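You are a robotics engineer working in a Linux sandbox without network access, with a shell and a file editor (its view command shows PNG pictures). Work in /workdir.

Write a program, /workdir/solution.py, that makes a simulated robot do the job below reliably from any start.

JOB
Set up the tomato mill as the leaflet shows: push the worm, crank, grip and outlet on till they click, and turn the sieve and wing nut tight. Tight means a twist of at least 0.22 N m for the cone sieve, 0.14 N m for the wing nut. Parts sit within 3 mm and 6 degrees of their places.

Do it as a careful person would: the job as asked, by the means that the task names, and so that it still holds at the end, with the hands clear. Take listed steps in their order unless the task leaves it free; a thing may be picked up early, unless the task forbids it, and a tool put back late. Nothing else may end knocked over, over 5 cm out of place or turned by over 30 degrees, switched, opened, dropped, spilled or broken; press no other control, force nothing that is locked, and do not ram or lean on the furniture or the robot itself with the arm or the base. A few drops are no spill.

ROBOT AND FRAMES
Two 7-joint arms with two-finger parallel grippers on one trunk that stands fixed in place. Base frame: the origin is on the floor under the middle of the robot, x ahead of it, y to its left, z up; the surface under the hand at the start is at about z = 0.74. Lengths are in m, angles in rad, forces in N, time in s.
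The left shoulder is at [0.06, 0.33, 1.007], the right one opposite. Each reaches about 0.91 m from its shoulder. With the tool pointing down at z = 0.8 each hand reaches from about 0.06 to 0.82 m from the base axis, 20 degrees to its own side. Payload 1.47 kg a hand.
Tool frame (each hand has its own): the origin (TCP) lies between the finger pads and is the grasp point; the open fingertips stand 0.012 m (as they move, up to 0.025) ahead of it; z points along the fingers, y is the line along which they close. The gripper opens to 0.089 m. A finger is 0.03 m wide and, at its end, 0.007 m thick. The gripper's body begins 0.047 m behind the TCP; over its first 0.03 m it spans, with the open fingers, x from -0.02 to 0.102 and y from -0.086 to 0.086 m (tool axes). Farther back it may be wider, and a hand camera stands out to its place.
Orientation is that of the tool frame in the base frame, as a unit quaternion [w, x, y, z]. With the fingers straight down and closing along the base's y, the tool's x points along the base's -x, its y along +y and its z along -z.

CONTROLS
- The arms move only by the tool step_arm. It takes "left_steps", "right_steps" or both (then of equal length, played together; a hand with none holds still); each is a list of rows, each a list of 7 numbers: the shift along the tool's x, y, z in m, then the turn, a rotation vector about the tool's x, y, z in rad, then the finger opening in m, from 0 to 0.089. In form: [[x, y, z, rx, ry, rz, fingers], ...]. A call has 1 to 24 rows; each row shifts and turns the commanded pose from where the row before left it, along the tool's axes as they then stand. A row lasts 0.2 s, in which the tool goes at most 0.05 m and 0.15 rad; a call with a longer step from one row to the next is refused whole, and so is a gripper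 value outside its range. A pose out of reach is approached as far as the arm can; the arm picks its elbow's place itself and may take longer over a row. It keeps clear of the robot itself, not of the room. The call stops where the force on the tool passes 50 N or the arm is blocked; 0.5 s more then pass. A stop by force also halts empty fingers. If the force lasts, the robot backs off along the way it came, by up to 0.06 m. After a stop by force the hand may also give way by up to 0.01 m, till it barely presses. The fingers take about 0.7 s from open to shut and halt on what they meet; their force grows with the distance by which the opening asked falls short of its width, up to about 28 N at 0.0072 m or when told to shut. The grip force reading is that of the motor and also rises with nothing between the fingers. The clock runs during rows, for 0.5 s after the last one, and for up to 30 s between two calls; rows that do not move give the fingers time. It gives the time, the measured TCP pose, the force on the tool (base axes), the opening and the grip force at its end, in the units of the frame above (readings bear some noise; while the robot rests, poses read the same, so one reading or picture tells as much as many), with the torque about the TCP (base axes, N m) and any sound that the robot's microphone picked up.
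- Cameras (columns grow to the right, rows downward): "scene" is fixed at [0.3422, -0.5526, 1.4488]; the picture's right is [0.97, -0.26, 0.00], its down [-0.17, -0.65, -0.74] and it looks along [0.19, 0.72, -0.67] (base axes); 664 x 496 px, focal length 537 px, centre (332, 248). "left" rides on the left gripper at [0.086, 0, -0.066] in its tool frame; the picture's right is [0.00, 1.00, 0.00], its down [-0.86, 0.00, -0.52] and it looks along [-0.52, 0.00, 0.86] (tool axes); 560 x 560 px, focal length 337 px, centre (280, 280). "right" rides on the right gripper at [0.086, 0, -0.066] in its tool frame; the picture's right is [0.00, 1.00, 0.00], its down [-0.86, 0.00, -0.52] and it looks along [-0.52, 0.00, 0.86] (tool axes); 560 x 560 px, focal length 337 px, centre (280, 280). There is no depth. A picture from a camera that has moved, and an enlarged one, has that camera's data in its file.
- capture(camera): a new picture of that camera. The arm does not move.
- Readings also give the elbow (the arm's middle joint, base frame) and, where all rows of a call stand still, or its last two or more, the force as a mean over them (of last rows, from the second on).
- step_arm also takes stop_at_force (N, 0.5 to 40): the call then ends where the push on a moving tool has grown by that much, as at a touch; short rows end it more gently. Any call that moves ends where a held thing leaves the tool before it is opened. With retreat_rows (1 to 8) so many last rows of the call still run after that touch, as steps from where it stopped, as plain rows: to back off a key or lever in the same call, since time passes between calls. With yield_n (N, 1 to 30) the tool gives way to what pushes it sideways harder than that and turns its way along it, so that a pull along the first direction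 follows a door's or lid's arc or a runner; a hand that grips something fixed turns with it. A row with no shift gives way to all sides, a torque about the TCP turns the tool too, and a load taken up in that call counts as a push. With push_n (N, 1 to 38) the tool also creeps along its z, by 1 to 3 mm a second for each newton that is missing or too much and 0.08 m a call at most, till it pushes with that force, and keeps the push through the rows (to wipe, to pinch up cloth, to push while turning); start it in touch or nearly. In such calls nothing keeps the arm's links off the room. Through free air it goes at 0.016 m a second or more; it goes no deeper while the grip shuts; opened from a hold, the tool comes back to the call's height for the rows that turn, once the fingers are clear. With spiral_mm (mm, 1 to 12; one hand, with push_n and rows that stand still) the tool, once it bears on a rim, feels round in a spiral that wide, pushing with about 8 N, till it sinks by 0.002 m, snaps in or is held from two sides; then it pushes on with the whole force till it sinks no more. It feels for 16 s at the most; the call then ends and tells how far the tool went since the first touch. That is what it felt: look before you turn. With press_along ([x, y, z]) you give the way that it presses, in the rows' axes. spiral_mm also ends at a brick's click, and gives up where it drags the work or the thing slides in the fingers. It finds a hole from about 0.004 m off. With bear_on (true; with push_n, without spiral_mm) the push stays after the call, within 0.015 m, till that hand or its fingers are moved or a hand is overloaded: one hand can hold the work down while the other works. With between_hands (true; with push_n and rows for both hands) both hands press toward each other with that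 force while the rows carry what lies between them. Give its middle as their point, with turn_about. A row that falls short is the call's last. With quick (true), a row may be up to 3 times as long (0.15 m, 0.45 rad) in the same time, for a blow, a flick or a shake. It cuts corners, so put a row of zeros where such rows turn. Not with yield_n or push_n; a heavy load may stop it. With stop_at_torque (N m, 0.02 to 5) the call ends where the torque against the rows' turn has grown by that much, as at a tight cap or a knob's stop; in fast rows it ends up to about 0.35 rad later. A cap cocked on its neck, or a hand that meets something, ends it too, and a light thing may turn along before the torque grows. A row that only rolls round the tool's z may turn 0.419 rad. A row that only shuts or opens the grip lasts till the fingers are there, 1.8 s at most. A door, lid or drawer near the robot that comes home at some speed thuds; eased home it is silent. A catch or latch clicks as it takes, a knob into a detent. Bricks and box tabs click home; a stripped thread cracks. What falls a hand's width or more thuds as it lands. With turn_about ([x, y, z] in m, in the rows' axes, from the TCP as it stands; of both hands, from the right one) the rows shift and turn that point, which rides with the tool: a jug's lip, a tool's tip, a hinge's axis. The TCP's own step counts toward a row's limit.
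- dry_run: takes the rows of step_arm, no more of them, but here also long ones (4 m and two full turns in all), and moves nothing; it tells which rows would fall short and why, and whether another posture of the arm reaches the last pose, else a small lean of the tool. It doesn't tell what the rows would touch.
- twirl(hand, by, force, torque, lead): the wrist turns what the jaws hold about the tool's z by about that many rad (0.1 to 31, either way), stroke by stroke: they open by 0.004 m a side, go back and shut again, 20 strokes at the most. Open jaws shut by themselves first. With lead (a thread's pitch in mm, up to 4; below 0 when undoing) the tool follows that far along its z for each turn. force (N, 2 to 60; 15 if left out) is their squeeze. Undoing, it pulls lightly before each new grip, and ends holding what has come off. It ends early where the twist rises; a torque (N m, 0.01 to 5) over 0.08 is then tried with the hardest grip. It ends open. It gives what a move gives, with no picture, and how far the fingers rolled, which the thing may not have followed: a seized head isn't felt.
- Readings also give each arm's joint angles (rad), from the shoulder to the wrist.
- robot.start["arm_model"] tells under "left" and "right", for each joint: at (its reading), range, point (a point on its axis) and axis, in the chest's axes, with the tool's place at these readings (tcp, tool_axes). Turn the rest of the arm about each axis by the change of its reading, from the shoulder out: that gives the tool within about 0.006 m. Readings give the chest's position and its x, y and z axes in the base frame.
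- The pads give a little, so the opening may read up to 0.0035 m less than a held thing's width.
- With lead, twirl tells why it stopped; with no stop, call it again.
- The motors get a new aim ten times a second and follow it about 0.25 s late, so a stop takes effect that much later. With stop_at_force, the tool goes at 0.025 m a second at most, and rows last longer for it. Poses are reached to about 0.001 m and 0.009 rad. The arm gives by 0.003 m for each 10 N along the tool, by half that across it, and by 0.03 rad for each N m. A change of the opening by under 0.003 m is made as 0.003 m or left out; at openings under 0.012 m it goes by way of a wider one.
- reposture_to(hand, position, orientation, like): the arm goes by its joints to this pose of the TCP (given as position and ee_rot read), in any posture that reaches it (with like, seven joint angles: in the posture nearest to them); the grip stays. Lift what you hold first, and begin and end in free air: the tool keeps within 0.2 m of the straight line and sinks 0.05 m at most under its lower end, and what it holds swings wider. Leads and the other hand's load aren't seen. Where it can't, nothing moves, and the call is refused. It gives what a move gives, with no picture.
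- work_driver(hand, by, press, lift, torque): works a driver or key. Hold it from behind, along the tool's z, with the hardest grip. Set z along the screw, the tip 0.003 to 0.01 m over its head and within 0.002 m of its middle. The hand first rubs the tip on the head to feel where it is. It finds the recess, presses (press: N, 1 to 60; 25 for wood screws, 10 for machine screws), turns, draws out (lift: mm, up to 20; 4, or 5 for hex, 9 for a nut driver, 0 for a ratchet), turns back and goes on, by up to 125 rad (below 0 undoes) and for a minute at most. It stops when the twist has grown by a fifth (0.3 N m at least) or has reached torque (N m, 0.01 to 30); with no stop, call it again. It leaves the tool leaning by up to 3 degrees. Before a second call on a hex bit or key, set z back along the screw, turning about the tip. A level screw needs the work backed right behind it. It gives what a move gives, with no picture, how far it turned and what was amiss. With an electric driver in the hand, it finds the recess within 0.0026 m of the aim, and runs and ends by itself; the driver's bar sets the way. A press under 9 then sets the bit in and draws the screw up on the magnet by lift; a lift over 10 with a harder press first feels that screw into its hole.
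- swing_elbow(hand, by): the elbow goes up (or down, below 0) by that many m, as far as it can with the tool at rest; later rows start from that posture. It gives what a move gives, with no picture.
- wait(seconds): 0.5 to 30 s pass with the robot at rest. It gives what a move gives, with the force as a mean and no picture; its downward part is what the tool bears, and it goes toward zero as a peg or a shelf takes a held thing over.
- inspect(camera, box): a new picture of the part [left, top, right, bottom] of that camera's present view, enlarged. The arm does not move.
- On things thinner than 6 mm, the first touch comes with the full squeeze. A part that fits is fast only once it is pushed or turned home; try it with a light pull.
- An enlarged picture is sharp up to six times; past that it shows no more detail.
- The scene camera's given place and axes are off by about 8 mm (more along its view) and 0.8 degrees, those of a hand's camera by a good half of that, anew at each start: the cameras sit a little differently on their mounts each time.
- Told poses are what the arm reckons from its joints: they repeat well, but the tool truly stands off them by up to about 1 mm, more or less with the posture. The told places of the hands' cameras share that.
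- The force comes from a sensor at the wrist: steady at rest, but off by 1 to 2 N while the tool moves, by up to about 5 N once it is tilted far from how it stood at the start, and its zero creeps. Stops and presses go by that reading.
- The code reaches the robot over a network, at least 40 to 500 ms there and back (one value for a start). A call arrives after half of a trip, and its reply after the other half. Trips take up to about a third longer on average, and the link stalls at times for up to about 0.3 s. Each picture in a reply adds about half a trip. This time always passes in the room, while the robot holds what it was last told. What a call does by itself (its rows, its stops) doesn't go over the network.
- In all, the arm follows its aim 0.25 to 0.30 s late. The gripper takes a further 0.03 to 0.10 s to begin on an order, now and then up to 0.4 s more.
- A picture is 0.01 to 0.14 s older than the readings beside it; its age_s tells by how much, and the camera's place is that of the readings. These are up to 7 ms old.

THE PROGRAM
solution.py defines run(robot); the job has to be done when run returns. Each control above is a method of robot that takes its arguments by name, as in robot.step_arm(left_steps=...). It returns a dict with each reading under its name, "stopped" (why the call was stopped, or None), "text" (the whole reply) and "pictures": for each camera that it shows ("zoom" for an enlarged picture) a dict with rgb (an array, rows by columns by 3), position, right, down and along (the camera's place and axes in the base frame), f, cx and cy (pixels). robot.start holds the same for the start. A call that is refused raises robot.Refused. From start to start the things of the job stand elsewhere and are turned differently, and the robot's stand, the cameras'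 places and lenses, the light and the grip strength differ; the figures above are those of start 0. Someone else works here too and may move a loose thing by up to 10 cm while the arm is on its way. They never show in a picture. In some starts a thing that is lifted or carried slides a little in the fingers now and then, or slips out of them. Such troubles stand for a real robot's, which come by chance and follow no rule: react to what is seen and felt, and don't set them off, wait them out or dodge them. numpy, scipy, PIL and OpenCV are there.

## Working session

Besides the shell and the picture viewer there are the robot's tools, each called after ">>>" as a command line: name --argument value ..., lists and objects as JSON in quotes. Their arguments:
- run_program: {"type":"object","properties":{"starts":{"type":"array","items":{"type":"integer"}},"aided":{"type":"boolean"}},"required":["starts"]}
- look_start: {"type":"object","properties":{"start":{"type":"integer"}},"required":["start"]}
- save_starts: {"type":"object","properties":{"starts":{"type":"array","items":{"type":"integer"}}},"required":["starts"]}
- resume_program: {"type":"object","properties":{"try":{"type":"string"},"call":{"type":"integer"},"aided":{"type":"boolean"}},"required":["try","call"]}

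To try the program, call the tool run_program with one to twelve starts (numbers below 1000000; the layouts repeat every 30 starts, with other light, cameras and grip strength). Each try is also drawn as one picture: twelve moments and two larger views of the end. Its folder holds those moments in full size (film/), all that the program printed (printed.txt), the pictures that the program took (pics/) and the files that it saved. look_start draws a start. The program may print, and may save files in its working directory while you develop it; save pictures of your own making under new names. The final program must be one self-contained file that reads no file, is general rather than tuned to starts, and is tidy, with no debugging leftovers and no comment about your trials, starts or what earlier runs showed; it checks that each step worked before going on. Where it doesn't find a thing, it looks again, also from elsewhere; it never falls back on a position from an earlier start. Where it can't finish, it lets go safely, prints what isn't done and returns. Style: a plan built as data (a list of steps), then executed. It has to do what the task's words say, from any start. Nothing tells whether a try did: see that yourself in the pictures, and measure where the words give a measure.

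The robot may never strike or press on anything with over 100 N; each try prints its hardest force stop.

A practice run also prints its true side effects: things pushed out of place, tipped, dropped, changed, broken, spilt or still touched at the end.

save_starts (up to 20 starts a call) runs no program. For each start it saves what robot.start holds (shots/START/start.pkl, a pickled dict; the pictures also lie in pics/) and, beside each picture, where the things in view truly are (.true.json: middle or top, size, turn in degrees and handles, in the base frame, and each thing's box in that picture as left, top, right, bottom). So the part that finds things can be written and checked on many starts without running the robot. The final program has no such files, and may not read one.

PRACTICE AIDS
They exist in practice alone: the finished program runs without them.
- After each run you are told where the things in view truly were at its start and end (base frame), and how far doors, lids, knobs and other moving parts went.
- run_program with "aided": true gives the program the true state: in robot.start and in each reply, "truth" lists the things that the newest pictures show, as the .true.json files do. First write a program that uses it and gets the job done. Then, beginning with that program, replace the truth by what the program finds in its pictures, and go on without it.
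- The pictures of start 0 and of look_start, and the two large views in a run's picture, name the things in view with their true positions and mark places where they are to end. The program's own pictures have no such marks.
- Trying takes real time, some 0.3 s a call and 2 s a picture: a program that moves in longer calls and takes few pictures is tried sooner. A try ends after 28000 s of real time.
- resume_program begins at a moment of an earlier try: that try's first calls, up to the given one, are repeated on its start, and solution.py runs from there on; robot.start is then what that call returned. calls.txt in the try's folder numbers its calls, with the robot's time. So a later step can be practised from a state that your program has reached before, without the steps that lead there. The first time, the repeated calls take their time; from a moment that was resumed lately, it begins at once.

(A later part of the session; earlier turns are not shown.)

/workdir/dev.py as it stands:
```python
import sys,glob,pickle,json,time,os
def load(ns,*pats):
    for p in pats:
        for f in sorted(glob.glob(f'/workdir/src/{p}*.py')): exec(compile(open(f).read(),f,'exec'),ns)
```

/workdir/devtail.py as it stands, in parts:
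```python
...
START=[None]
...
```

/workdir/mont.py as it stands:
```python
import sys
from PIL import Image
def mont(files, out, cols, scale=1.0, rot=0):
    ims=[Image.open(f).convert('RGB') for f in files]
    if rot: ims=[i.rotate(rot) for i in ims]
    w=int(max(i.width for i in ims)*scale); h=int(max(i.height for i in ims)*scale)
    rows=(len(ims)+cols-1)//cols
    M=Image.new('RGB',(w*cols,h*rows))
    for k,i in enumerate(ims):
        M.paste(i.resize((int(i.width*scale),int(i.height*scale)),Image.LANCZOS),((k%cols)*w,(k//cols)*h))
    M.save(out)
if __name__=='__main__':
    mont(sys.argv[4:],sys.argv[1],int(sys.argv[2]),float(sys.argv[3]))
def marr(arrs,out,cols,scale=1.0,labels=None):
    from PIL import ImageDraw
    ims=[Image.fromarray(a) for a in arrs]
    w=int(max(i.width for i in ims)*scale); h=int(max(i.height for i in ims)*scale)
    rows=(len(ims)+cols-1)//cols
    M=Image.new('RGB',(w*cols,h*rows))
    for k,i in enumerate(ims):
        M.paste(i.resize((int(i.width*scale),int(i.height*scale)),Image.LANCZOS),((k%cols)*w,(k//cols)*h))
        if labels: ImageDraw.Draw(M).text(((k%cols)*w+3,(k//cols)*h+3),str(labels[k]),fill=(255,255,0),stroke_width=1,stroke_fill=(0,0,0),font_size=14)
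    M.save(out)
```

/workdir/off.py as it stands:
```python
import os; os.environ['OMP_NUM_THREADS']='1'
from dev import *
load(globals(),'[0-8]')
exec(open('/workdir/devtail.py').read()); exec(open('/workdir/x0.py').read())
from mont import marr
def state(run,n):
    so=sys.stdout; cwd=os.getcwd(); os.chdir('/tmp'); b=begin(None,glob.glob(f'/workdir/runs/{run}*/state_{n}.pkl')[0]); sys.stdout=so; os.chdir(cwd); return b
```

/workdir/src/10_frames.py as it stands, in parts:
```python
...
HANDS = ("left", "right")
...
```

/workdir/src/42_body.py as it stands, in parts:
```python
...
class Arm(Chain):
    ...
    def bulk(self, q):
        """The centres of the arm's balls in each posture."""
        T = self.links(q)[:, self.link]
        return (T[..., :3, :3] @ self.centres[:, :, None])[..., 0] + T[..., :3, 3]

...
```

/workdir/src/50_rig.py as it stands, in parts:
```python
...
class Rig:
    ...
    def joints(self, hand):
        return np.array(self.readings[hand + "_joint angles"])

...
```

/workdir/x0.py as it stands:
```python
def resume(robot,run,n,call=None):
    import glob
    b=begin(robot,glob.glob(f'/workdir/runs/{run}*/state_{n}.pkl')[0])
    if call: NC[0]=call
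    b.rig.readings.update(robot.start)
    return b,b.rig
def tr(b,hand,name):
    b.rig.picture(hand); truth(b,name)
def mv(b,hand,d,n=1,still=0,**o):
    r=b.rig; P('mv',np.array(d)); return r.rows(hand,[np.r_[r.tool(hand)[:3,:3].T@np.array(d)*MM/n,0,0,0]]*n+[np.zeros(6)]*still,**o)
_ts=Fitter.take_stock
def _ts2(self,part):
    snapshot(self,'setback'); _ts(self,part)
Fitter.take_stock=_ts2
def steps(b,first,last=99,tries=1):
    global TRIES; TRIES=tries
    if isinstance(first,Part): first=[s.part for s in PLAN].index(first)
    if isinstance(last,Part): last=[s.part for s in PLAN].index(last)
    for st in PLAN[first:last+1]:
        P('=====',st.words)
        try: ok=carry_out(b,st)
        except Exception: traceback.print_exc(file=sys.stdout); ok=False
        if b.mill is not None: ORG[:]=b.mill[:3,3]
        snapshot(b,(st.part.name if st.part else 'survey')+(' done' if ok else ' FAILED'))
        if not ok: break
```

```bash
cd /workdir && cat src/80_fit.py src/85_plan.py src/90_run.py; cat ov lg
```

```text
# ---------------------------------------------------------------- fitting parts

STROKE = np.radians(60)     # how far the hand turns a threaded part at a time
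PLAIN = 0.52                # the score from which one picture of a mounted part is enough
HARDEST_PUSH = 32
TIGHT_ENOUGH = 1.4          # times the twist that is asked


def roll_of(T):
    return np.arctan2(T[1, 0], T[0, 0])


class Fitter(Carrier):
    """Puts parts on the mill, makes them fast and checks them."""

    def seat_of(self, part):
        if part is GRIP:
            return self.poses[CRANK] @ inverse(CRANK.seat) @ GRIP.seat
        return self.mill @ part.seat

    def berths(self, part):
        """Where the grasp that carries the part may leave it."""
        seat, short = self.seat_of(part), 0.056 if part is WORM else part.proud
        turns, costs = spins(part), 0.0
        if part in (CRANK, NUT):
            angles = np.radians(degrees(-90, 90) if part is CRANK else np.r_[degrees(40, 65, 5), degrees(220, 245, 5)])
            turns, costs = np.array([turn(Z * angle) for angle in angles]), 0.2 * np.abs(angles) * (part is CRANK)
        return Berths(seat @ shift(z=short) @ turns, costs, seat[:3, 2] * (part.travel + AHEAD - short))

    def put_on(self, part):
        """Fetches the part and leads it on to the mill, or to its place on the counter."""
        if part in self.mounted:
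            return
        rig, berths = self.rig, self.berths(part)
        hand = self.holder(part) or self.fetch(part, berths)
        for _ in range(2):
            place = self.line_up(hand, berths)
            if place is None:
                break
            outside, outward, rig.clicked = rig.tool(hand), place[:3, 2], False
            if self.slide(hand, place, -outward, 0.002 if part.travel else SAG, part.travel > 0, part is not WORM):
                self.mounted.append(part)
                return
            depth = (outside - rig.tool(hand))[:3, 3] @ outward
            rig.glide(hand, pose(outward * (depth + AHEAD)) @ rig.tool(hand), pace=0.004, yield_n=3)
        self.put_down(hand, self.free_spots(part, part.ups[0]))
        raise Setback(f"the {part.name} would not go on as it sat in the fingers")

    def release(self, part):
        """Lets go of a part that is on the mill, and sees where it has come to rest."""
        hand = self.holder(part)
        if hand:
            self.let_go(hand)
            if part is CRANK:
                self.rig.call("wait", seconds=5)
        self.see_on_mill(part)

    def match(self, view, part, guess):
        """How well a picture shows a mounted part near a guess, or farther off its seat, and its pose."""
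        spread = np.r_[np.full(3, 0.0015), 0.02 + 0.15 * np.abs(guess[:3, 2]) * (part.sides > 0 or part is WORM)]
        rolls = {NUT: np.arange(12) * np.pi / 12, CRANK: (0, -0.06, 0.06), WORM: np.arange(8) * np.pi / 4}.get(part, [0])
        best = 0.0, guess
        for out in np.arange(0, part.travel * (part is not WORM) + MM, 0.005):
            if out > 0.008 and best[0] > PLAIN:
                break
            for roll in rolls:
                T, support = settle([view], part.shape, guess @ shift(z=out) @ turn(Z * roll),
                                    spread if part.travel else freedom(part, guess), (3, 2, 1, 0.6),
                                    self.things(part), 900 if part is WORM else 300)
                score = support + 0.1 * (part is WORM) - min(15 * apart(T, guess)[0], 0.06)
                best = max(best, (score, T), key=lambda entry: entry[0])
        return best

    def see_on_mill(self, part):
        """Measures a part that should be on the mill, from other places too if need be."""
        rig, seat = self.rig, self.seat_of(part)
        last = inverse(seat) @ self.poses[part]
        height, roll = max(last[2, 3], 0) * (part.travel > 0), 0 if part is CRANK else roll_of(last)
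        guess = seat @ shift(z=height) @ turn(Z * roll)
        middle, best = apply(guess, part.shape.middle), (0.0, guess)
        hand = min(HANDS, key=lambda hand: np.linalg.norm(rig.tool(hand)[:3, 3] - middle))
        for azimuths in ((), (150, 180, 210), (120, 240)):
            if azimuths:
                self.look_from(hand, viewpoints(middle, 0.22, azimuths, (30, 45) if part.travel else (45, 55)))
            elif not part.travel and (rig.tool(hand) @ CAMERA)[2, 3] < TABLE + 0.14:
                continue
            if self.in_sight(hand, part, guess) > 0.2:
                view = rig.picture(hand, middle, part.shape.radius + 0.015) or rig.picture(hand)
                best = max(best, self.match(view, part, guess), key=lambda entry: entry[0])
            if best[0] > PLAIN:
                break
        self.poses[part] = best[1]
        if best[0] < PLAIN - 0.13:
            self.mounted.remove(part)
            del self.poses[part]
            raise Setback(f"the {part.name} is not where it was put")

    def misturn(self, part):
        """How far a part is turned about its axis from how it should be, where that matters."""
        roll = roll_of(inverse(self.seat_of(part)) @ self.poses[part])
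        return np.angle(np.exp(1j * roll * part.sides)) / part.sides if part in (CRANK, DISH) else 0.0

    def misfit(self, part):
        """How far a part is from its seat: sideways, along its axis, and by what angle."""
        off = inverse(self.seat_of(part)) @ self.poses[part]
        x, y, z = apply(off, Z * part.shape.middle) - Z * part.shape.middle
        return np.hypot(x, y), z, max(abs(self.misturn(part)), angle_of(off[:3, 2], Z))

    def lead_on(self, part):
        """Takes a new hold of a part that is on the mill, and leads it to its seat."""
        self.release(part)
        rig, T, seat = self.rig, self.poses[part], self.seat_of(part) @ shift(z=part.proud)
        off = inverse(seat) @ T
        place = seat @ turn(Z * (roll_of(off) - self.misturn(part)))
        moves = backed(HOVER, 0) + drawn(-seat[:3, 2], off[2, 3])
        way, = self.make_room(part, lambda without: [self.best_way(LEADING[part], self.lying(part), moves, (part, *without))])
        if not np.isfinite(way.cost):
            raise Setback(f"no hand can get at the {part.name}")
        self.begin(way)
        self.seize(part, way, T)
        self.look_at_load(way.hand)
        rig.glide(way.hand, place @ shift(z=off[2, 3]) @ inverse(self.held[way.hand][1]), pace=0.002, spin=0.02)
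        if part.travel and not self.slide(way.hand, place, -seat[:3, 2], 0.005 if part is WORM else 0.002):
            raise Setback(f"the {part.name} would not go on")

    def true_up(self, part):
        """Lets go of the part, and sets it right till it is turned as it should be and stands where it should."""
        self.release(part)
        for _ in range(3):
            if abs(self.misturn(part)) < np.radians(1.5) and (part.travel or self.misfit(part)[0] < 1.3 * MM):
                break
            self.lead_on(part)
            self.release(part)

    def push_till_click(self, hand, direction):
        """Pushes harder by degrees till a click is heard or the hand slides on, then eases off."""
        rig, start = self.rig, self.rig.tool(hand)[:3, 3]
        for force in range(8, HARDEST_PUSH + 1, 4):
            if rig.clicked or (rig.tool(hand)[:3, 3] - start) @ direction > 0.009:
                break
            rig.push(hand, direction, force, 7, yield_n=2)
        rig.push(hand, direction, 1, 10, yield_n=2)

    def click(self, part):
        """Pushes the part home with the hand that holds it, or else with the fingertips on its end."""
        rig, hand, outward = self.rig, self.holder(part), self.seat_of(part)[:3, 2]
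        if hand:
            self.push_till_click(hand, -outward)
            self.let_go(hand)
        if not rig.clicked:
            self.see_on_mill(part)
            around = Berths(self.poses[part] @ spins(BUSH))
            way, = self.make_room(part, lambda without: [
                self.best_way(PRESSING[part], around, drawn(outward, 0.025, 0), (part, WORM, *without))])
            if not np.isfinite(way.cost):
                raise Setback(f"no hand can press on the {part.name}")
            self.begin(way)
            rig.arrive(way.hand, pose(outward * 0.018) @ way.tools[1])
            rig.glide(way.hand, pose(-outward * (self.misfit(part)[1] + 0.005)) @ way.tools[1], pace=0.002, stop_at_force=5)
            self.push_till_click(way.hand, -outward)
            rig.glide(way.hand, pose(outward * 0.028) @ rig.tool(way.hand), pace=0.007)
        if not rig.clicked:
            raise Setback(f"the {part.name} did not click")
        self.poses[part] = self.poses[part] @ shift(z=-self.misfit(part)[1])

    def tighten(self, part):
        """Turns the part down its thread, stroke by stroke, till it bears well over the twist that is asked."""
        self.release(part)
        if self.misfit(part)[1] > part.proud + 0.003:
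            self.lead_on(part)
            self.release(part)
        rig, seat = self.rig, self.seat_of(part)
        T = seat @ shift(z=part.proud / 2) @ turn(Z * roll_of(inverse(seat) @ self.poses[part]))
        starts = [T @ spin @ turn(Z * lead) for spin in spins(part) for lead in (-0.2, 0, 0.13, 0.3)[not part.sides:][:2 + part.sides]]
        forth = screwed(T, *np.linspace(0, STROKE, 5))
        # The fingers can't grip across the wings, so after a stroke one of them flicks the near wing on.
        flick = [(forth[-1][0], shift(0, aside, -0.0175)) for aside in (0, 0.045, 0)] * (part is NUT)
        way, = self.make_room(part, lambda without: [
            self.best_way(TURNING[part], Berths(np.array(starts)), backed(HOVER) + forth + flick, (part, WORM, *without))])
        if not np.isfinite(way.cost):
            raise Setback(f"no hand can turn the {part.name}")
        hand, arc = way.hand, way.tools[1:6]
        self.begin(way)
        self.reach_in(hand, arc[0])
        due = int(part.turns * 2 * np.pi / (np.pi if flick else STROKE))
        held_fast = 0
        for stroke in range(2 * due + 6):
            rig.grip(hand, 0)
            ahead = staged(rig.tool(hand), forth[1:])
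            stopped = rig.glide(hand, *ahead, spin=0.09 if stroke < due - 1 else 0.022,
                                stop_at_torque=2 * part.twist + 0.08, **rig.bearing(hand, -T[:3, 2], 3))["stopped"]
            borne, turned = rig.twisting(hand, T), apart(rig.tool(hand), arc[0])[1]
            across_wings = rig.gap(hand) > way.grasp.width + 0.012
            rig.grip(hand, way.grasp.opening)
            tight = borne - rig.twisting(hand, T) > TIGHT_ENOUGH * part.twist or "torque" in str(stopped)
            if flick and not tight and not across_wings and turned > 0.9 * STROKE:
                rig.glide(hand, way.tools[6])
                rig.glide(hand, way.tools[7], pace=0.005, stop_at_force=12)
                rig.glide(hand, way.tools[8], arc[-1])
            rig.glide(hand, *arc[int(min(turned / STROKE, 0.99) * 4)::-1], spin=0.14)
            held_fast = held_fast + 1 if tight else 0
            if held_fast == 2:
                break
        rig.glide(hand, way.tools[0])
        self.poses[part] = seat
        if held_fast < 2:
            raise Setback(f"the {part.name} did not come tight")

    def check(self, part):
        """Lets go of the part and makes sure that it sits in its place."""
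        self.release(part)
        sideways, along, angle = self.misfit(part)
        if np.hypot(sideways, along) > (2.5 if part.travel else 2) * MM or angle > np.radians(4):
            if not part.travel:
                self.mounted.remove(part)
            raise Setback(f"the {part.name} is {np.hypot(sideways, along) / MM:.1f} mm and "
                          f"{np.degrees(angle):.0f} degrees off its place")
        seat = self.seat_of(part)
        self.poses[part] = seat @ turn(Z * roll_of(inverse(seat) @ self.poses[part]))

    def take_stock(self, part):
        """After a setback: makes sure where everything is, and that no hand holds another part than this one."""
        for hand, (load, _) in list(self.held.items()):
            if self.rig.gap(hand) < 1.2 * MM or self.look_at_load(hand) < 0.25:
                self.let_go(hand)
                self.find_again(load)
            elif load is not part:
                self.put_down(hand, self.free_spots(load, load.ups[0]))
        for each in PARTS:
            if each not in self.poses and not self.holder(each):
                self.search(each)

    def withdraw(self):
        """Lets go of everything, on the mill or on the counter, and takes both hands clear."""
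        for hand in sorted(HANDS, key=lambda hand: self.rig.tool(hand)[2, 3]):
            if hand in self.held:
                part = self.held[hand][0]
                if part in self.mounted or self.rig.gap(hand) < 1.2 * MM:
                    self.let_go(hand)
                else:
                    self.put_down(hand, self.free_spots(part, part.ups[0]))
            self.park(hand)

    def find_again(self, part):
        if part in self.mounted:
            self.see_on_mill(part)
        else:
            self.search(part, self.poses[part][:3, 3])


# ---------------------------------------------------------------- the plan

TRIES = 7


@dataclass
class Step:
    words: str
    actions: tuple      # methods of the Fitter; each raises a Setback if it did not work
    part: Part = None


PLAN = [
    Step("find the mill and its parts", ("find_mill", "survey")),
    Step("push the worm in till it clicks", ("put_on", "lead_on", "click", "check"), WORM),
    Step("slide the bush on the shaft", ("put_on", "check"), BUSH),
    Step("push the crank on till it clicks", ("put_on", "lead_on", "click", "check"), CRANK),
    Step("turn the wing nut tight", ("put_on", "tighten", "check"), NUT),
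    Step("push the grip on till it clicks", ("put_on", "click", "check"), GRIP),
    Step("turn the sieve tight", ("put_on", "tighten", "check"), SIEVE),
    Step("push the outlet on till it clicks", ("put_on", "click", "check"), OUTLET),
    Step("set the hopper in the throat", ("put_on", "check"), HOPPER),
    Step("stand the pusher in the hopper", ("put_on", "check"), PUSHER),
    Step("set the cup under the outlet", ("put_on", "true_up", "check"), CUP),
    Step("set the dish under the sieve", ("put_on", "true_up", "check"), DISH),
    Step("see that the cup is still in its place", ("put_on", "check"), CUP),
]
LAST = Step("take the hands clear", ("withdraw",))


def carry_out(fitter, step):
    """Goes through a step's actions, and takes them up again after a setback; tells whether it is done."""
    done, arguments = 0, [step.part] if step.part else []
    for attempt in range(TRIES):
        try:
            if attempt and step.part:
                fitter.take_stock(step.part)
                done *= step.part in fitter.mounted
            for action in step.actions[done:]:
                getattr(fitter, action)(*arguments)
                done += 1
            return True
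        except Setback as setback:
            print(f"{step.words}: {setback}")
    return False


def run(robot):
    fitter = Fitter(Rig(robot))
    undone = list(itertools.dropwhile(lambda step: carry_out(fitter, step), PLAN))
    if fitter.mill is not None and not carry_out(fitter, LAST):
        undone.append(LAST)
    print("Not done: " + "; ".join(step.words for step in undone) if undone else "The tomato mill is set up.")
#!/bin/bash
# overview of runs: ./ov 047
p=${1:-$(ls /workdir/runs | tail -1 | cut -c1-3)}
for d in /workdir/runs/$p*; do echo "## $(basename $d)"; grep -vE "^ +[0-9]+ t=|^\[ *[0-9]+\] (>|<|load|TRUTH|close_look|on mill|twist|=====|mv|SNAPSHOT setback)|^ *[~^]+$" $d/log.txt | sed -e 's/SNAPSHOT //' -e 's/ done real \([0-9]*\)s cpu \([0-9]*\)s/ \1\/\2;/' | cut -c1-170 | sed -e ':a;/;$/{N;s/;\n/; /;ba}'; done
#!/bin/bash
d=$(ls -d /workdir/runs/${1:-*}* | tail -1); echo $d; sed -e 's/[a-z]* joints allow a turn about the tool.s z of: \[[^]]*\]//' -e "s/{'seconds': 0.5}//" -e "s/the force on the tool changed by as much as was asked/dF/" -e "s/; the commanded pose now lies on the row.s line, as far along as the tool got//" -e "s/  */ /g" -e "s/step_arm //" -e "s/, press_along: [^]]*]//" -e "s/, .press_along.: [^]]*]//" -e "s/'//g" $d/log.txt | grep -v "Way(inf) Way(inf)" | cut -c1-${2:-330}
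```

```bash
cd /workdir && grep -n REFUSED runs/054_start4/log.txt | cut -c1-400 | awk '{$1="";print}' | sort | uniq -c | sort -rn | head -5; grep -n REFUSED runs/054_start5/log.txt | cut -c1-400 | awk '{$1="";print}'| sort | uniq -c | sort -rn | head; grep -h REFUSED runs/0[45]*/log.txt | cut -c7-400 | sort | uniq -c | sort -rn | head
```

```text
     24  REFUSED reposture_to was refused: it found no way there; nothing moved
     14  REFUSED reposture_to was refused: it found no way there; nothing moved
     44 REFUSED reposture_to was refused: it found no way there; nothing moved
```

```bash
cd /workdir && ./lg 054_start4 260 | grep -n "" | sed -n '/=====.*grip/,$p' | grep -v REFUSED | head -90; cat src/40_chain.py
```

```text
393:[299] ===== push the grip on till it clicks
394:[299] > put_on (grip)
395:[299] > set_aside (grip . .)
396:[299] < handling (grip . . ()) (Way(0.48 right w25 tilt82 at [-215. -106. -119.] z [-0.05 0.03 -1. ]) Way(0.24 right w25 tilt82 at [ -5. -78. -90.] z [ 0.83 0.14 -0.54])) cpu 2.9
397:[299] < handling (grip . .) (Way(0.27 left w25 tilt60 at [-146. 142. -130.] z [ 0.75 0.43 -0.5 ]) Way(1.12 left w25 tilt60 at [-218. -120. -119.] z [-0.43 0. -0.9 ])) cpu 8.8
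398:[299] > pick (grip Way(0.27 left w25 tilt60 at [-146. 142. -130.] z [ 0.75 0.43 -0.5 ]))
399: 300 t=487.2 reposture_to r p=[-179.3 -34.92 70.7 ] F=[-1.2 0. -1.2] M=[ 0.08 -0.21 -0.08] g=56.1/0.0 dq 0.03 like=[-0.3 -0.47 1.1 2.94 -0.21 -0.58 -0.69] q=[-0.29 -0.46 1.1 2.94 -0.18 -0.57 -0.71] 
400: 301 t=490.5 reposture_to r p=[-203.01 -331.98 256.02] F=[-1. -0.5 -0.3] M=[ 0.07 -0.05 -0.13] g=56.1/0.0 dq 0.02 like=[ 0.4 -0.63 -0.82 2.29 0.61 1.66 -2.45] q=[ 0.42 -0.64 -0.83 2.29 0.6 1.65 -2.44] 
401: 302 t=491.5 wait r p=[-203.11 -331.68 255.92] F=[-1.3 0. -0.2] M=[ 0.03 -0.07 -0.17] g=56.1/0.1 
402: 303 t=492.5 l p=[-217.61 274.9 269.4 ] F=[0.6 0. 1.3] M=[-0.08 0.11 0.04] g=41.2/0.1 
403: 304 t=495.0 reposture_to l p=[-206.69 108.37 -52.28] F=[0.9 1.7 4. ] M=[-0.44 0.47 -0.08] g=41.2/0.0 dq 0.01 like=[-0.4 -1.16 1.85 2.74 0.31 0.49 1.63] q=[-0.4 -1.17 1.85 2.74 0.31 0.5 1.63] 
404: 305 t=496.0 wait l p=[-206.69 108.17 -52.08] F=[0.7 1.7 4. ] M=[-0.42 0.46 -0.09] g=41.2/0.0 
405:[306] close_look left grip 0.9 [403.06 162.55 768.2 ] moved [0.93 0. ]
406:[307] < glance (left) False cpu 0.2
407:[308] < glance (right) False cpu 0.2
408: 309 t=498.2 l p=[-198.98 112.52 -58.9 ] F=[0.7 1.4 3.8] M=[-0.4 0.44 -0.05] g=41.2/0.0 
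409: 310 t=499.0 l {stop_at_force: 5} p=[-197.68 112.63 -58.6 ] F=[0.7 1.5 3.9] M=[-0.41 0.45 -0.07] g=41.2/0.2 left hand out of reach, approached as far as the arm can: row 1 (row 1: the arm would meet the robots body; short by 0.015 m and 0.0 rad) | 
410: 311 t=499.8 l {stop_at_force: 4} p=[-197.58 112.72 -58.5 ] F=[0.8 1.5 3.9] M=[-0.4 0.45 -0.06] g=41.2/0.0 left hand out of reach, approached as far as the arm can: row 1 (row 1: the arm would meet the robots body; short by 0.016 m and 0.0 rad) | 
411: 312 t=500.6 l {stop_at_force: 4} p=[-197.58 112.72 -58.5 ] F=[0.9 1.4 3.9] M=[-0.4 0.46 -0.04] g=41.2/0.0 left hand out of reach, approached as far as the arm can: row 1 (row 1: the arm would meet the robots body; short by 0.016 m and 0.0 rad) | 
412: 313 t=501.3 l {stop_at_force: 4} p=[-197.58 112.72 -58.5 ] F=[0.9 1.4 3.9] M=[-0.39 0.46 -0.05] g=41.2/0.1 left hand out of reach, approached as far as the arm can: row 1 (row 1: the arm would meet the robots body; short by 0.016 m and 0.0 rad) | 
413: 314 t=502.5 l p=[-197.58 112.72 -58.5 ] F=[1. 1.4 4. ] M=[-0.41 0.49 -0.04] g=0.0/14.9 
414: 315 t=503.7 l p=[-197.58 112.72 -58.5 ] F=[0.8 1.4 3.9] M=[-0.41 0.45 -0.06] g=40.3/0.1 
415: 316 t=504.5 l p=[-208.07 107.61 -52.51] F=[0.9 1.7 3.7] M=[-0.41 0.44 -0.09] g=40.3/0.0 
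416:push the grip on till it clicks: the fingers did not close on the grip
417:[316] SNAPSHOT setback real 1077s cpu 91s
418:[316] > put_on (grip)
419:[316] > set_aside (grip . .)
420:[316] < handling (grip . . ()) (Way(0.43 right w25 tilt82 at [-218. -120. -119.] z [-0.06 0. -1. ]) Way(0.43 right w25 tilt82 at [ -5. -78. -90.] z [ 0.83 0.14 -0.54])) cpu 2.8
421:[316] < handling (grip . .) (Way(0.21 left w25 tilt60 at [-147. 142. -130.] z [ 0.75 0.43 -0.5 ]) Way(1.37 left w25 tilt60 at [-218. -120. -119.] z [-0.43 0. -0.9 ])) cpu 8.4
422:[316] > pick (grip Way(0.21 left w25 tilt60 at [-147. 142. -130.] z [ 0.75 0.43 -0.5 ]))
423: 317 t=520.4 reposture_to l p=[-207.67 107.41 -51.71] F=[0.9 1.7 3.8] M=[-0.42 0.45 -0.08] g=40.3/0.1 dq 0.01 like=[-0.39 -1.16 1.85 2.74 0.31 0.5 1.63] q=[-0.39 -1.17 1.85 2.74 0.32 0.5 1.62] 
424: 318 t=521.5 wait l p=[-207.77 107.51 -51.61] F=[0.7 1.7 3.9] M=[-0.43 0.45 -0.09] g=40.3/0.1 
425:[319] close_look left grip 0.91 [403.22 162.55 768.27] moved [0.17 0. ]
426:[320] < glance (left) False cpu 0.2
427:[321] < glance (right) False cpu 0.1
428: 322 t=523.4 l p=[-198.51 112.73 -58.4 ] F=[0.6 1.5 3.9] M=[-0.41 0.45 -0.08] g=40.3/0.0 
429: 323 t=524.1 l {stop_at_force: 5} p=[-198.61 113.03 -58.3 ] F=[0.7 1.6 3.9] M=[-0.42 0.43 -0.1 ] g=40.3/0.0 left hand out of reach, approached as far as the arm can: row 1 (row 1: the arm would meet the robots body; short by 0.016 m and 0.0 rad) | 
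430: 324 t=524.9 l {stop_at_force: 4} p=[-198.61 113.03 -58.3 ] F=[0.8 1.6 3.8] M=[-0.41 0.45 -0.07] g=40.3/0.0 left hand out of reach, approached as far as the arm can: row 1 (row 1: the arm would meet the robots body; short by 0.016 m and 0.0 rad) | 
431: 325 t=525.7 l {stop_at_force: 4} p=[-198.61 113.03 -58.3 ] F=[0.8 1.6 3.9] M=[-0.42 0.46 -0.07] g=40.3/0.1 left hand out of reach, approached as far as the arm can: row 1 (row 1: the arm would meet the robots body; short by 0.016 m and 0.0 rad) | 
432: 326 t=526.5 l {stop_at_force: 4} p=[-198.61 113.03 -58.3 ] F=[0.8 1.6 3.9] M=[-0.42 0.46 -0.08] g=40.3/0.0 left hand out of reach, approached as far as the arm can: row 1 (row 1: the arm would meet the robots body; short by 0.016 m and 0.0 rad) | 
433: 327 t=527.6 l p=[-198.61 112.93 -58.3 ] F=[0.7 1.6 3.9] M=[-0.41 0.44 -0.08] g=0.0/19.8 
434: 328 t=528.8 l p=[-198.61 112.93 -58.3 ] F=[1. 1.6 3.9] M=[-0.42 0.47 -0.07] g=41.2/0.1 
435: 329 t=529.6 l p=[-207.11 107.22 -52.3 ] F=[0.7 1.9 3.7] M=[-0.43 0.44 -0.11] g=41.2/0.0 
436:push the grip on till it clicks: the fingers did not close on the grip
437:[329] SNAPSHOT setback real 1118s cpu 107s
438:[329] > put_on (grip)
439:[329] > set_aside (grip . .)
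440:[329] < handling (grip . . ()) (Way(0.43 right w25 tilt82 at [-218. -120. -119.] z [-0.06 0. -1. ]) Way(0.43 right w25 tilt82 at [ -5. -78. -90.] z [ 0.83 0.14 -0.54])) cpu 2.9
441:[329] < handling (grip . .) (Way(0.21 left w25 tilt60 at [-147. 142. -130.] z [ 0.75 0.43 -0.5 ]) Way(1.37 left w25 tilt60 at [-218. -120. -119.] z [-0.43 0. -0.9 ])) cpu 8.6
442:[329] > pick (grip Way(0.21 left w25 tilt60 at [-147. 142. -130.] z [ 0.75 0.43 -0.5 ]))
443: 330 t=545.0 reposture_to l p=[-207.01 107.62 -51.6 ] F=[1. 1.9 3.8] M=[-0.43 0.45 -0.09] g=41.2/0.0 dq 0.01 like=[-0.39 -1.16 1.85 2.74 0.31 0.5 1.63] q=[-0.39 -1.17 1.85 2.73 0.32 0.51 1.62] 
444: 331 t=546.1 wait l p=[-207.01 107.42 -51.5 ] F=[0.9 1.8 3.8] M=[-0.42 0.45 -0.11] g=41.2/0.1 
445:[332] close_look left grip 0.91 [403.38 162.68 768.35] moved [0.22 0. ]
446:[333] < glance (left) False cpu 0.2
447:[334] < glance (right) False cpu 0.2
448: 335 t=547.6 l p=[-198.44 113.15 -58.18] F=[1.2 1.6 3.8] M=[-0.41 0.47 -0.06] g=41.2/0.1 
449: 336 t=548.4 l {stop_at_force: 5} p=[-198.44 112.85 -58.28] F=[0.9 1.5 3.8] M=[-0.4 0.44 -0.07] g=41.2/0.2 left hand out of reach, approached as far as the arm can: row 1 (row 1: the arm would meet the robots body; short by 0.016 m and 0.0 rad) | 
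450: 337 t=551.9 l {stop_at_force: 4} p=[-162.45 133.08 -82.57] F=[0.7 1.7 3.9] M=[-0.42 0.45 -0.1 ] g=41.2/0.1 
451: 338 t=553.1 l p=[-162.65 133.38 -82.17] F=[0.8 1.7 3.7] M=[-0.41 0.43 -0.09] g=24.4/28.0 
452: 339 t=554.6 l p=[-162.35 133.85 -42.57] F=[0.9 1.6 3.6] M=[-0.41 0.45 -0.08] g=24.4/28.0 
453:[340] load grip 0.8443983937279601 change in tool [ 0.59 0. 0.25 -0.02 -0.37 0.18] middle [-146.59 142.61 -61.01]
454:[340] TRUTH crank grip [-146.29 141.59 -61.47] yaw 75.0 tilt 0 {}
455:[340] > put_down (left .)
456:[340] > line_up (left .)
460:push the grip on till it clicks: reposture_to was refused: it found no way there; nothing moved
461:[340] SNAPSHOT setback real 1156s cpu 123s
462:[341] load grip 0.851935135308275 change in tool [-0. -0.01 0.01 -0.02 -0.02 0.06] middle [-146.57 142.48 -61.21]
463:[341] TRUTH crank grip [-146.29 141.59 -61.47] yaw 75.0 tilt 0 {}
464:[341] > put_on (grip)
465:[341] > line_up (left .)
466:[341] > put_down (left .)
467:[341] > line_up (left .)
471:push the grip on till it clicks: reposture_to was refused: it found no way there; nothing moved
472:[341] SNAPSHOT setback real 1159s cpu 123s
473:[342] load grip 0.8478158328932164 change in tool [ 0. -0.03 -0.02 -0.06 0.02 0.03] middle [-146.6 142.47 -61.3 ]
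474:[342] TRUTH crank grip [-146.29 141.59 -61.47] yaw 75.0 tilt 0 {}
475:[342] > put_on (grip)
476:[342] > line_up (left .)
477:[342] > put_down (left .)
478:[342] > line_up (left .)
482:push the grip on till it clicks: reposture_to was refused: it found no way there; nothing moved
483:[342] SNAPSHOT grip FAILED real 1161s cpu 124s
484:[342] > put_down (left .)
485:[342] > line_up (left .)
489:take the hands clear: reposture_to was refused: it found no way there; nothing moved
490:[342] > put_down (left .)
491:[342] > line_up (left .)
495:take the hands clear: reposture_to was refused: it found no way there; nothing moved
496:[342] > put_down (left .)
497:[342] > line_up (left .)
# ---------------------------------------------------------------- kinematics

class Chain:
    """One arm's kinematics, worked out for many postures at a time."""

    def __init__(self, model, chest):
        self.zero = np.array(model["at"])
        self.low, self.high = np.array(model["range"]).T
        self.points = apply(chest, model["point"])
        self.axes = unit(model["axis"]) @ chest[:3, :3].T
        self.tool = chest @ aimed(model["tcp"], model["tool_axes"][2], model["tool_axes"][0])
        self.cross = np.array([np.cross(np.eye(3), axis) for axis in self.axes])

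    def links(self, q):
        """How each link has moved from the model's posture: postures by 7 by 4 by 4."""
        angle = (np.atleast_2d(q) - self.zero)[:, :, None, None]
        R = np.eye(3) + np.sin(angle) * self.cross + (1 - np.cos(angle)) * (self.cross @ self.cross)
        T = np.zeros(R.shape[:2] + (4, 4))
        T[..., :3, :3], T[..., 3, 3] = R, 1
        T[..., :3, 3] = self.points - (R @ self.points[:, :, None])[..., 0]
        for joint in range(1, 7):
            T[:, joint] = T[:, joint - 1] @ T[:, joint]
        return T

    def tcp(self, q):
        return self.links(q)[:, 6] @ self.tool

    def jacobian(self, q):
        T = self.links(q)
        tool = T[:, 6] @ self.tool
        axes = (T[..., :3, :3] @ self.axes[:, :, None])[..., 0]
        points = (T[..., :3, :3] @ self.points[:, :, None])[..., 0] + T[..., :3, 3]
        columns = np.concatenate([np.cross(axes, tool[:, None, :3, 3] - points), 0.3 * axes], 2)
        return tool, columns.transpose(0, 2, 1)

    def solve(self, goal, q, rounds):
        """Draws postures toward their goals with the least motion; tells which got there."""
        q = np.array(np.atleast_2d(q), float)
        for left in range(rounds, -1, -1):
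            tool, J = self.jacobian(q)
            spin = np.cross(tool[:, :3, :3], goal[..., :3, :3], axis=-2).sum(-1) / 2
            error = np.concatenate([goal[..., :3, 3] - tool[:, :3, 3], 0.3 * spin], 1)
            size = np.linalg.norm(error, axis=1)
            if not left or (size < 1e-5).all():
                return q, (size < 5e-4) & ((tool * goal)[:, :3, :3].sum((1, 2)) > 2)
            damping = (1e-6 + 0.05 * size ** 2)[:, None, None] * np.eye(6)
            Jt = J.transpose(0, 2, 1)
            step = (Jt @ np.linalg.solve(J @ Jt + damping, error[..., None]))[..., 0]
            q += step / np.maximum(1, np.abs(step).max(1, keepdims=True) / 0.6)

    def slack(self, q):
        """How far the postures are from the nearest end of a joint's range."""
        return np.minimum(q - self.low, self.high - q).min(-1)
```

```bash
cd /workdir && grep -h -o "row [0-9]*: [a-z' ,]*;" runs/*/log.txt | sed 's/row [0-9]*//' | sort | uniq -c; grep -l "robot's body" runs/*/log.txt; ls runs/054_start4 runs/054_start4/film | head -80; grep -n "elbow" src/*.py | head; cat > t20.py <<'E'
from off import *
b=state('054_start4',342); r=b.rig
print(START[0].keys())
for h in HANDS:
    a=r.arms[h]; q=r.joints(h); print(h,q,r.readings[h+'_elbow'],a.low,a.high)
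    B=np.c_[a.link,a.bulk(q)[0]*1000,a.radii*1000]
    if h=='left': print(B.round(0))
b=state('054_start5',582); r=b.rig
for h in HANDS:
    a=r.arms[h]; q=r.joints(h); print(h,q,r.readings[h+'_elbow'])
    B=np.c_[a.link,a.bulk(q)[0]*1000,a.radii*1000]
    print(B[::2].round(0).tolist())
E
python t20.py
```

```text
      2 : the arm is stretched;
      9 : the arm would meet the robot's body;
runs/054_start4/log.txt
runs/054_start4:
032_look_hopper.jpg
033_look_outlet.jpg
034_look_cup.jpg
035_look_pusher.jpg
036_look_grip.jpg
037_look_bush.jpg
038_look_sieve.jpg
039_look_dish.jpg
040_look_worm.jpg
041_look_crank.jpg
042_look_wingnut.jpg
048_look_worm.jpg
051_look_worm.jpg
052_look_wingnut.jpg
057_load_worm.jpg
061_load_worm.jpg
068_on_worm.jpg
075_load_worm.jpg
090_on_worm.jpg
096_look_bush.jpg
099_look_cup.jpg
100_look_wingnut.jpg
109_look_bush.jpg
114_look_bush.jpg
117_look_bush.jpg
124_load_bush.jpg
132_look_bush.jpg
137_look_bush.jpg
140_look_cup.jpg
141_look_wingnut.jpg
147_load_bush.jpg
152_load_bush.jpg
160_on_bush.jpg
165_look_crank.jpg
167_look_crank.jpg
169_look_cup.jpg
170_look_wingnut.jpg
175_load_crank.jpg
179_load_crank.jpg
189_on_crank.jpg
196_load_crank.jpg
210_on_crank.jpg
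216_look_wingnut.jpg
223_load_wingnut.jpg
232_load_wingnut.jpg
238_on_wingnut.jpg
299_on_wingnut.jpg
306_look_grip.jpg
319_look_grip.jpg
332_look_grip.jpg
340_load_grip.jpg
341_load_grip.jpg
342_load_grip.jpg
calls.txt
film
film.png
log.txt
meta.pkl
pics
printed.txt
solution.py
state_106.pkl
state_114.pkl
state_126.pkl
state_160.pkl
state_210.pkl
state_299.pkl
state_316.pkl
state_329.pkl
state_340.pkl
state_341.pkl
state_342.pkl
state_42.pkl
state_90.pkl

runs/054_start4/film:
00_0s.png
01_29s.png
02_52s.png
dict_keys(['stopped', 'text', 't', 'left_position', 'left_ee_rot', 'left_contact_force', 'left_wrist_torque', 'left_finger_gap', 'left_gripper_force', 'left_joint angles', 'left_elbow', 'right_position', 'right_ee_rot', 'right_contact_force', 'right_wrist_torque', 'right_finger_gap', 'right_gripper_force', 'right_joint angles', 'right_elbow', 'chest position', 'chest axes', 'truth', 'pictures', 'arm_model'])
left [-0.36 -1.81  1.93  2.67  1.25  0.81  0.89] [-0.1851, 0.1849, 0.9202] [-3.05 -2.02 -3.05 -0.05 -3.05 -1.66 -3.05] [3.05 2.06 3.05 3.16 3.05 3.11 3.05]
[[   0.   60.  330.  787.   56.]
 [   0.   60.  330.  842.   56.]
 [   0.   60.  330.  897.   56.]
 [   0.   60.  330.  952.   56.]
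 [   0.   60.  330. 1007.   56.]
 [   1.   85.  265. 1007.   52.]
 [   1.   61.  248. 1000.   48.]
 [   1.   38.  231.  993.   44.]
 [   1.   15.  215.  987.   40.]
 [   1.  -15.  227.  981.   43.]
 [   1.  -46.  238.  975.   46.]
 [   1.  -76.  250.  969.   49.]
 [   1. -107.  262.  963.   52.]
 [   2. -127.  260.  958.   50.]
 [   2. -146.  235.  946.   51.]
 [   2. -166.  210.  933.   53.]
 [   2. -185.  185.  920.   54.]
 [   3. -188.  168.  956.   48.]
 [   3. -191.  158.  978.   48.]
 [   3. -193.  149. 1000.   48.]
 [   3. -168.  123.  991.   47.]
 [   3. -144.   97.  983.   45.]
 [   3. -120.   72.  975.   44.]
 [   3. -112.   83.  948.   45.]
 [   3. -105.   95.  921.   45.]
 [   3.  -97.  107.  893.   46.]
 [   3.  -55.  103.  896.   44.]
 [   3.  -13.  100.  898.   43.]
 [   4.    7.  104.  905.   42.]
 [   4.   25.  118.  919.   39.]
 [   4.   43.  131.  934.   36.]
 [   4.   61.  144.  948.   33.]
 [   4.   79.  158.  963.   30.]
 [   4.  103.  153.  962.   34.]
 [   4.  128.  149.  961.   38.]
 [   4.  153.  144.  960.   42.]
 [   5.  152.  116.  935.   42.]
 [   5.  152.   86.  908.   44.]
 [   5.  175.   66.  930.   46.]
 [   5.  199.   46.  951.   48.]
 [   5.  223.   59.  936.   45.]
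 [   5.  246.   72.  921.   42.]
 [   5.  269.   86.  905.   39.]
 [   6.  363.  140.  942.   21.]
 [   6.  353.   97.  860.   24.]
 [   6.  339.   93.  869.   28.]
 [   6.  324.   89.  877.   32.]
 [   6.  309.   85.  885.   34.]
 [   6.  294.   81.  894.   36.]
 [   6.  342.  116.  860.   23.]
 [   6.  321.  152.  860.   24.]
 [   6.  311.  142.  868.   28.]
 [   6.  301.  131.  876.   32.]
 [   6.  289.  120.  885.   34.]
 [   6.  278.  109.  894.   36.]
 [   6.  332.  133.  860.   23.]]
right [ 0.42 -0.65 -0.83  2.29  0.6   1.65 -2.44] [-0.059, -0.425, 1.2621] [-3.05 -2.02 -3.05 -0.05 -3.05 -1.66 -3.05] [3.05 2.06 3.05 3.16 3.05 3.11 3.05]
left [-0.94 -1.38  1.99  2.38  0.01  0.6   1.96] [-0.075, 0.067, 1.0411]
[[0.0, 60.0, 330.0, 787.0, 56.0], [0.0, 60.0, 330.0, 897.0, 56.0], [0.0, 60.0, 330.0, 1007.0, 56.0], [1.0, 106.0, 262.0, 1012.0, 48.0], [1.0, 84.0, 208.0, 1023.0, 40.0], [1.0, 20.0, 195.0, 1032.0, 46.0], [1.0, -44.0, 181.0, 1042.0, 52.0], [2.0, -65.0, 135.0, 1044.0, 51.0], [2.0, -75.0, 67.0, 1041.0, 54.0], [3.0, -47.0, 60.0, 1098.0, 48.0], [3.0, -11.0, 36.0, 1106.0, 47.0], [3.0, 41.0, -6.0, 1077.0, 44.0], [3.0, 24.0, 2.0, 1019.0, 45.0], [3.0, 54.0, 12.0, 973.0, 44.0], [4.0, 113.0, 21.0, 954.0, 42.0], [4.0, 162.0, 23.0, 976.0, 36.0], [4.0, 210.0, 25.0, 997.0, 30.0], [4.0, 252.0, 34.0, 970.0, 38.0], [5.0, 257.0, 41.0, 923.0, 42.0], [5.0, 261.0, 17.0, 874.0, 46.0], [5.0, 304.0, 9.0, 853.0, 45.0], [5.0, 346.0, 52.0, 837.0, 39.0], [6.0, 430.0, 91.0, 814.0, 24.0], [6.0, 402.0, 74.0, 822.0, 32.0], [6.0, 372.0, 56.0, 831.0, 36.0], [6.0, 385.0, 136.0, 813.0, 24.0], [6.0, 368.0, 108.0, 822.0, 32.0], [6.0, 350.0, 78.0, 831.0, 36.0]]
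right [ 0.3  -0.82 -0.85  2.52  0.52  1.61 -2.49] [-0.1101, -0.424, 1.2319]
[[0.0, 60.0, -330.0, 787.0, 56.0], [0.0, 60.0, -330.0, 897.0, 56.0], [0.0, 60.0, -330.0, 1007.0, 56.0], [1.0, 17.0, -262.0, 1026.0, 48.0], [1.0, -26.0, -261.0, 1065.0, 40.0], [1.0, -48.0, -313.0, 1099.0, 46.0], [1.0, -70.0, -365.0, 1133.0, 52.0], [2.0, -92.0, -391.0, 1175.0, 51.0], [2.0, -110.0, -424.0, 1232.0, 54.0], [3.0, -129.0, -475.0, 1197.0, 48.0], [3.0, -108.0, -514.0, 1197.0, 47.0], [3.0, -53.0, -554.0, 1222.0, 44.0], [3.0, -26.0, -508.0, 1253.0, 45.0], [3.0, 27.0, -492.0, 1256.0, 44.0], [4.0, 84.0, -505.0, 1232.0, 42.0], [4.0, 105.0, -526.0, 1187.0, 36.0], [4.0, 125.0, -547.0, 1143.0, 30.0], [4.0, 174.0, -552.0, 1135.0, 38.0], [5.0, 212.0, -541.0, 1164.0, 42.0], [5.0, 260.0, -532.0, 1188.0, 46.0], [5.0, 296.0, -510.0, 1165.0, 45.0], [5.0, 297.0, -453.0, 1141.0, 39.0], [6.0, 323.0, -363.0, 1121.0, 24.0], [6.0, 317.0, -395.0, 1130.0, 32.0], [6.0, 310.0, -429.0, 1140.0, 36.0], [6.0, 270.0, -377.0, 1088.0, 24.0], [6.0, 277.0, -406.0, 1105.0, 32.0], [6.0, 283.0, -436.0, 1123.0, 36.0]]
```

```bash
cd /workdir && ls runs/054_start4/film; python -c "
from PIL import Image
im=Image.open('runs/054_start4/film.png'); print(im.size)"
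```

```text
00_0s.png
01_29s.png
02_52s.png
03_88s.png
04_115s.png
05_145s.png
06_193s.png
07_240s.png
08_298s.png
09_368s.png
10_461s.png
11_561s.png
(1280, 1000)
```

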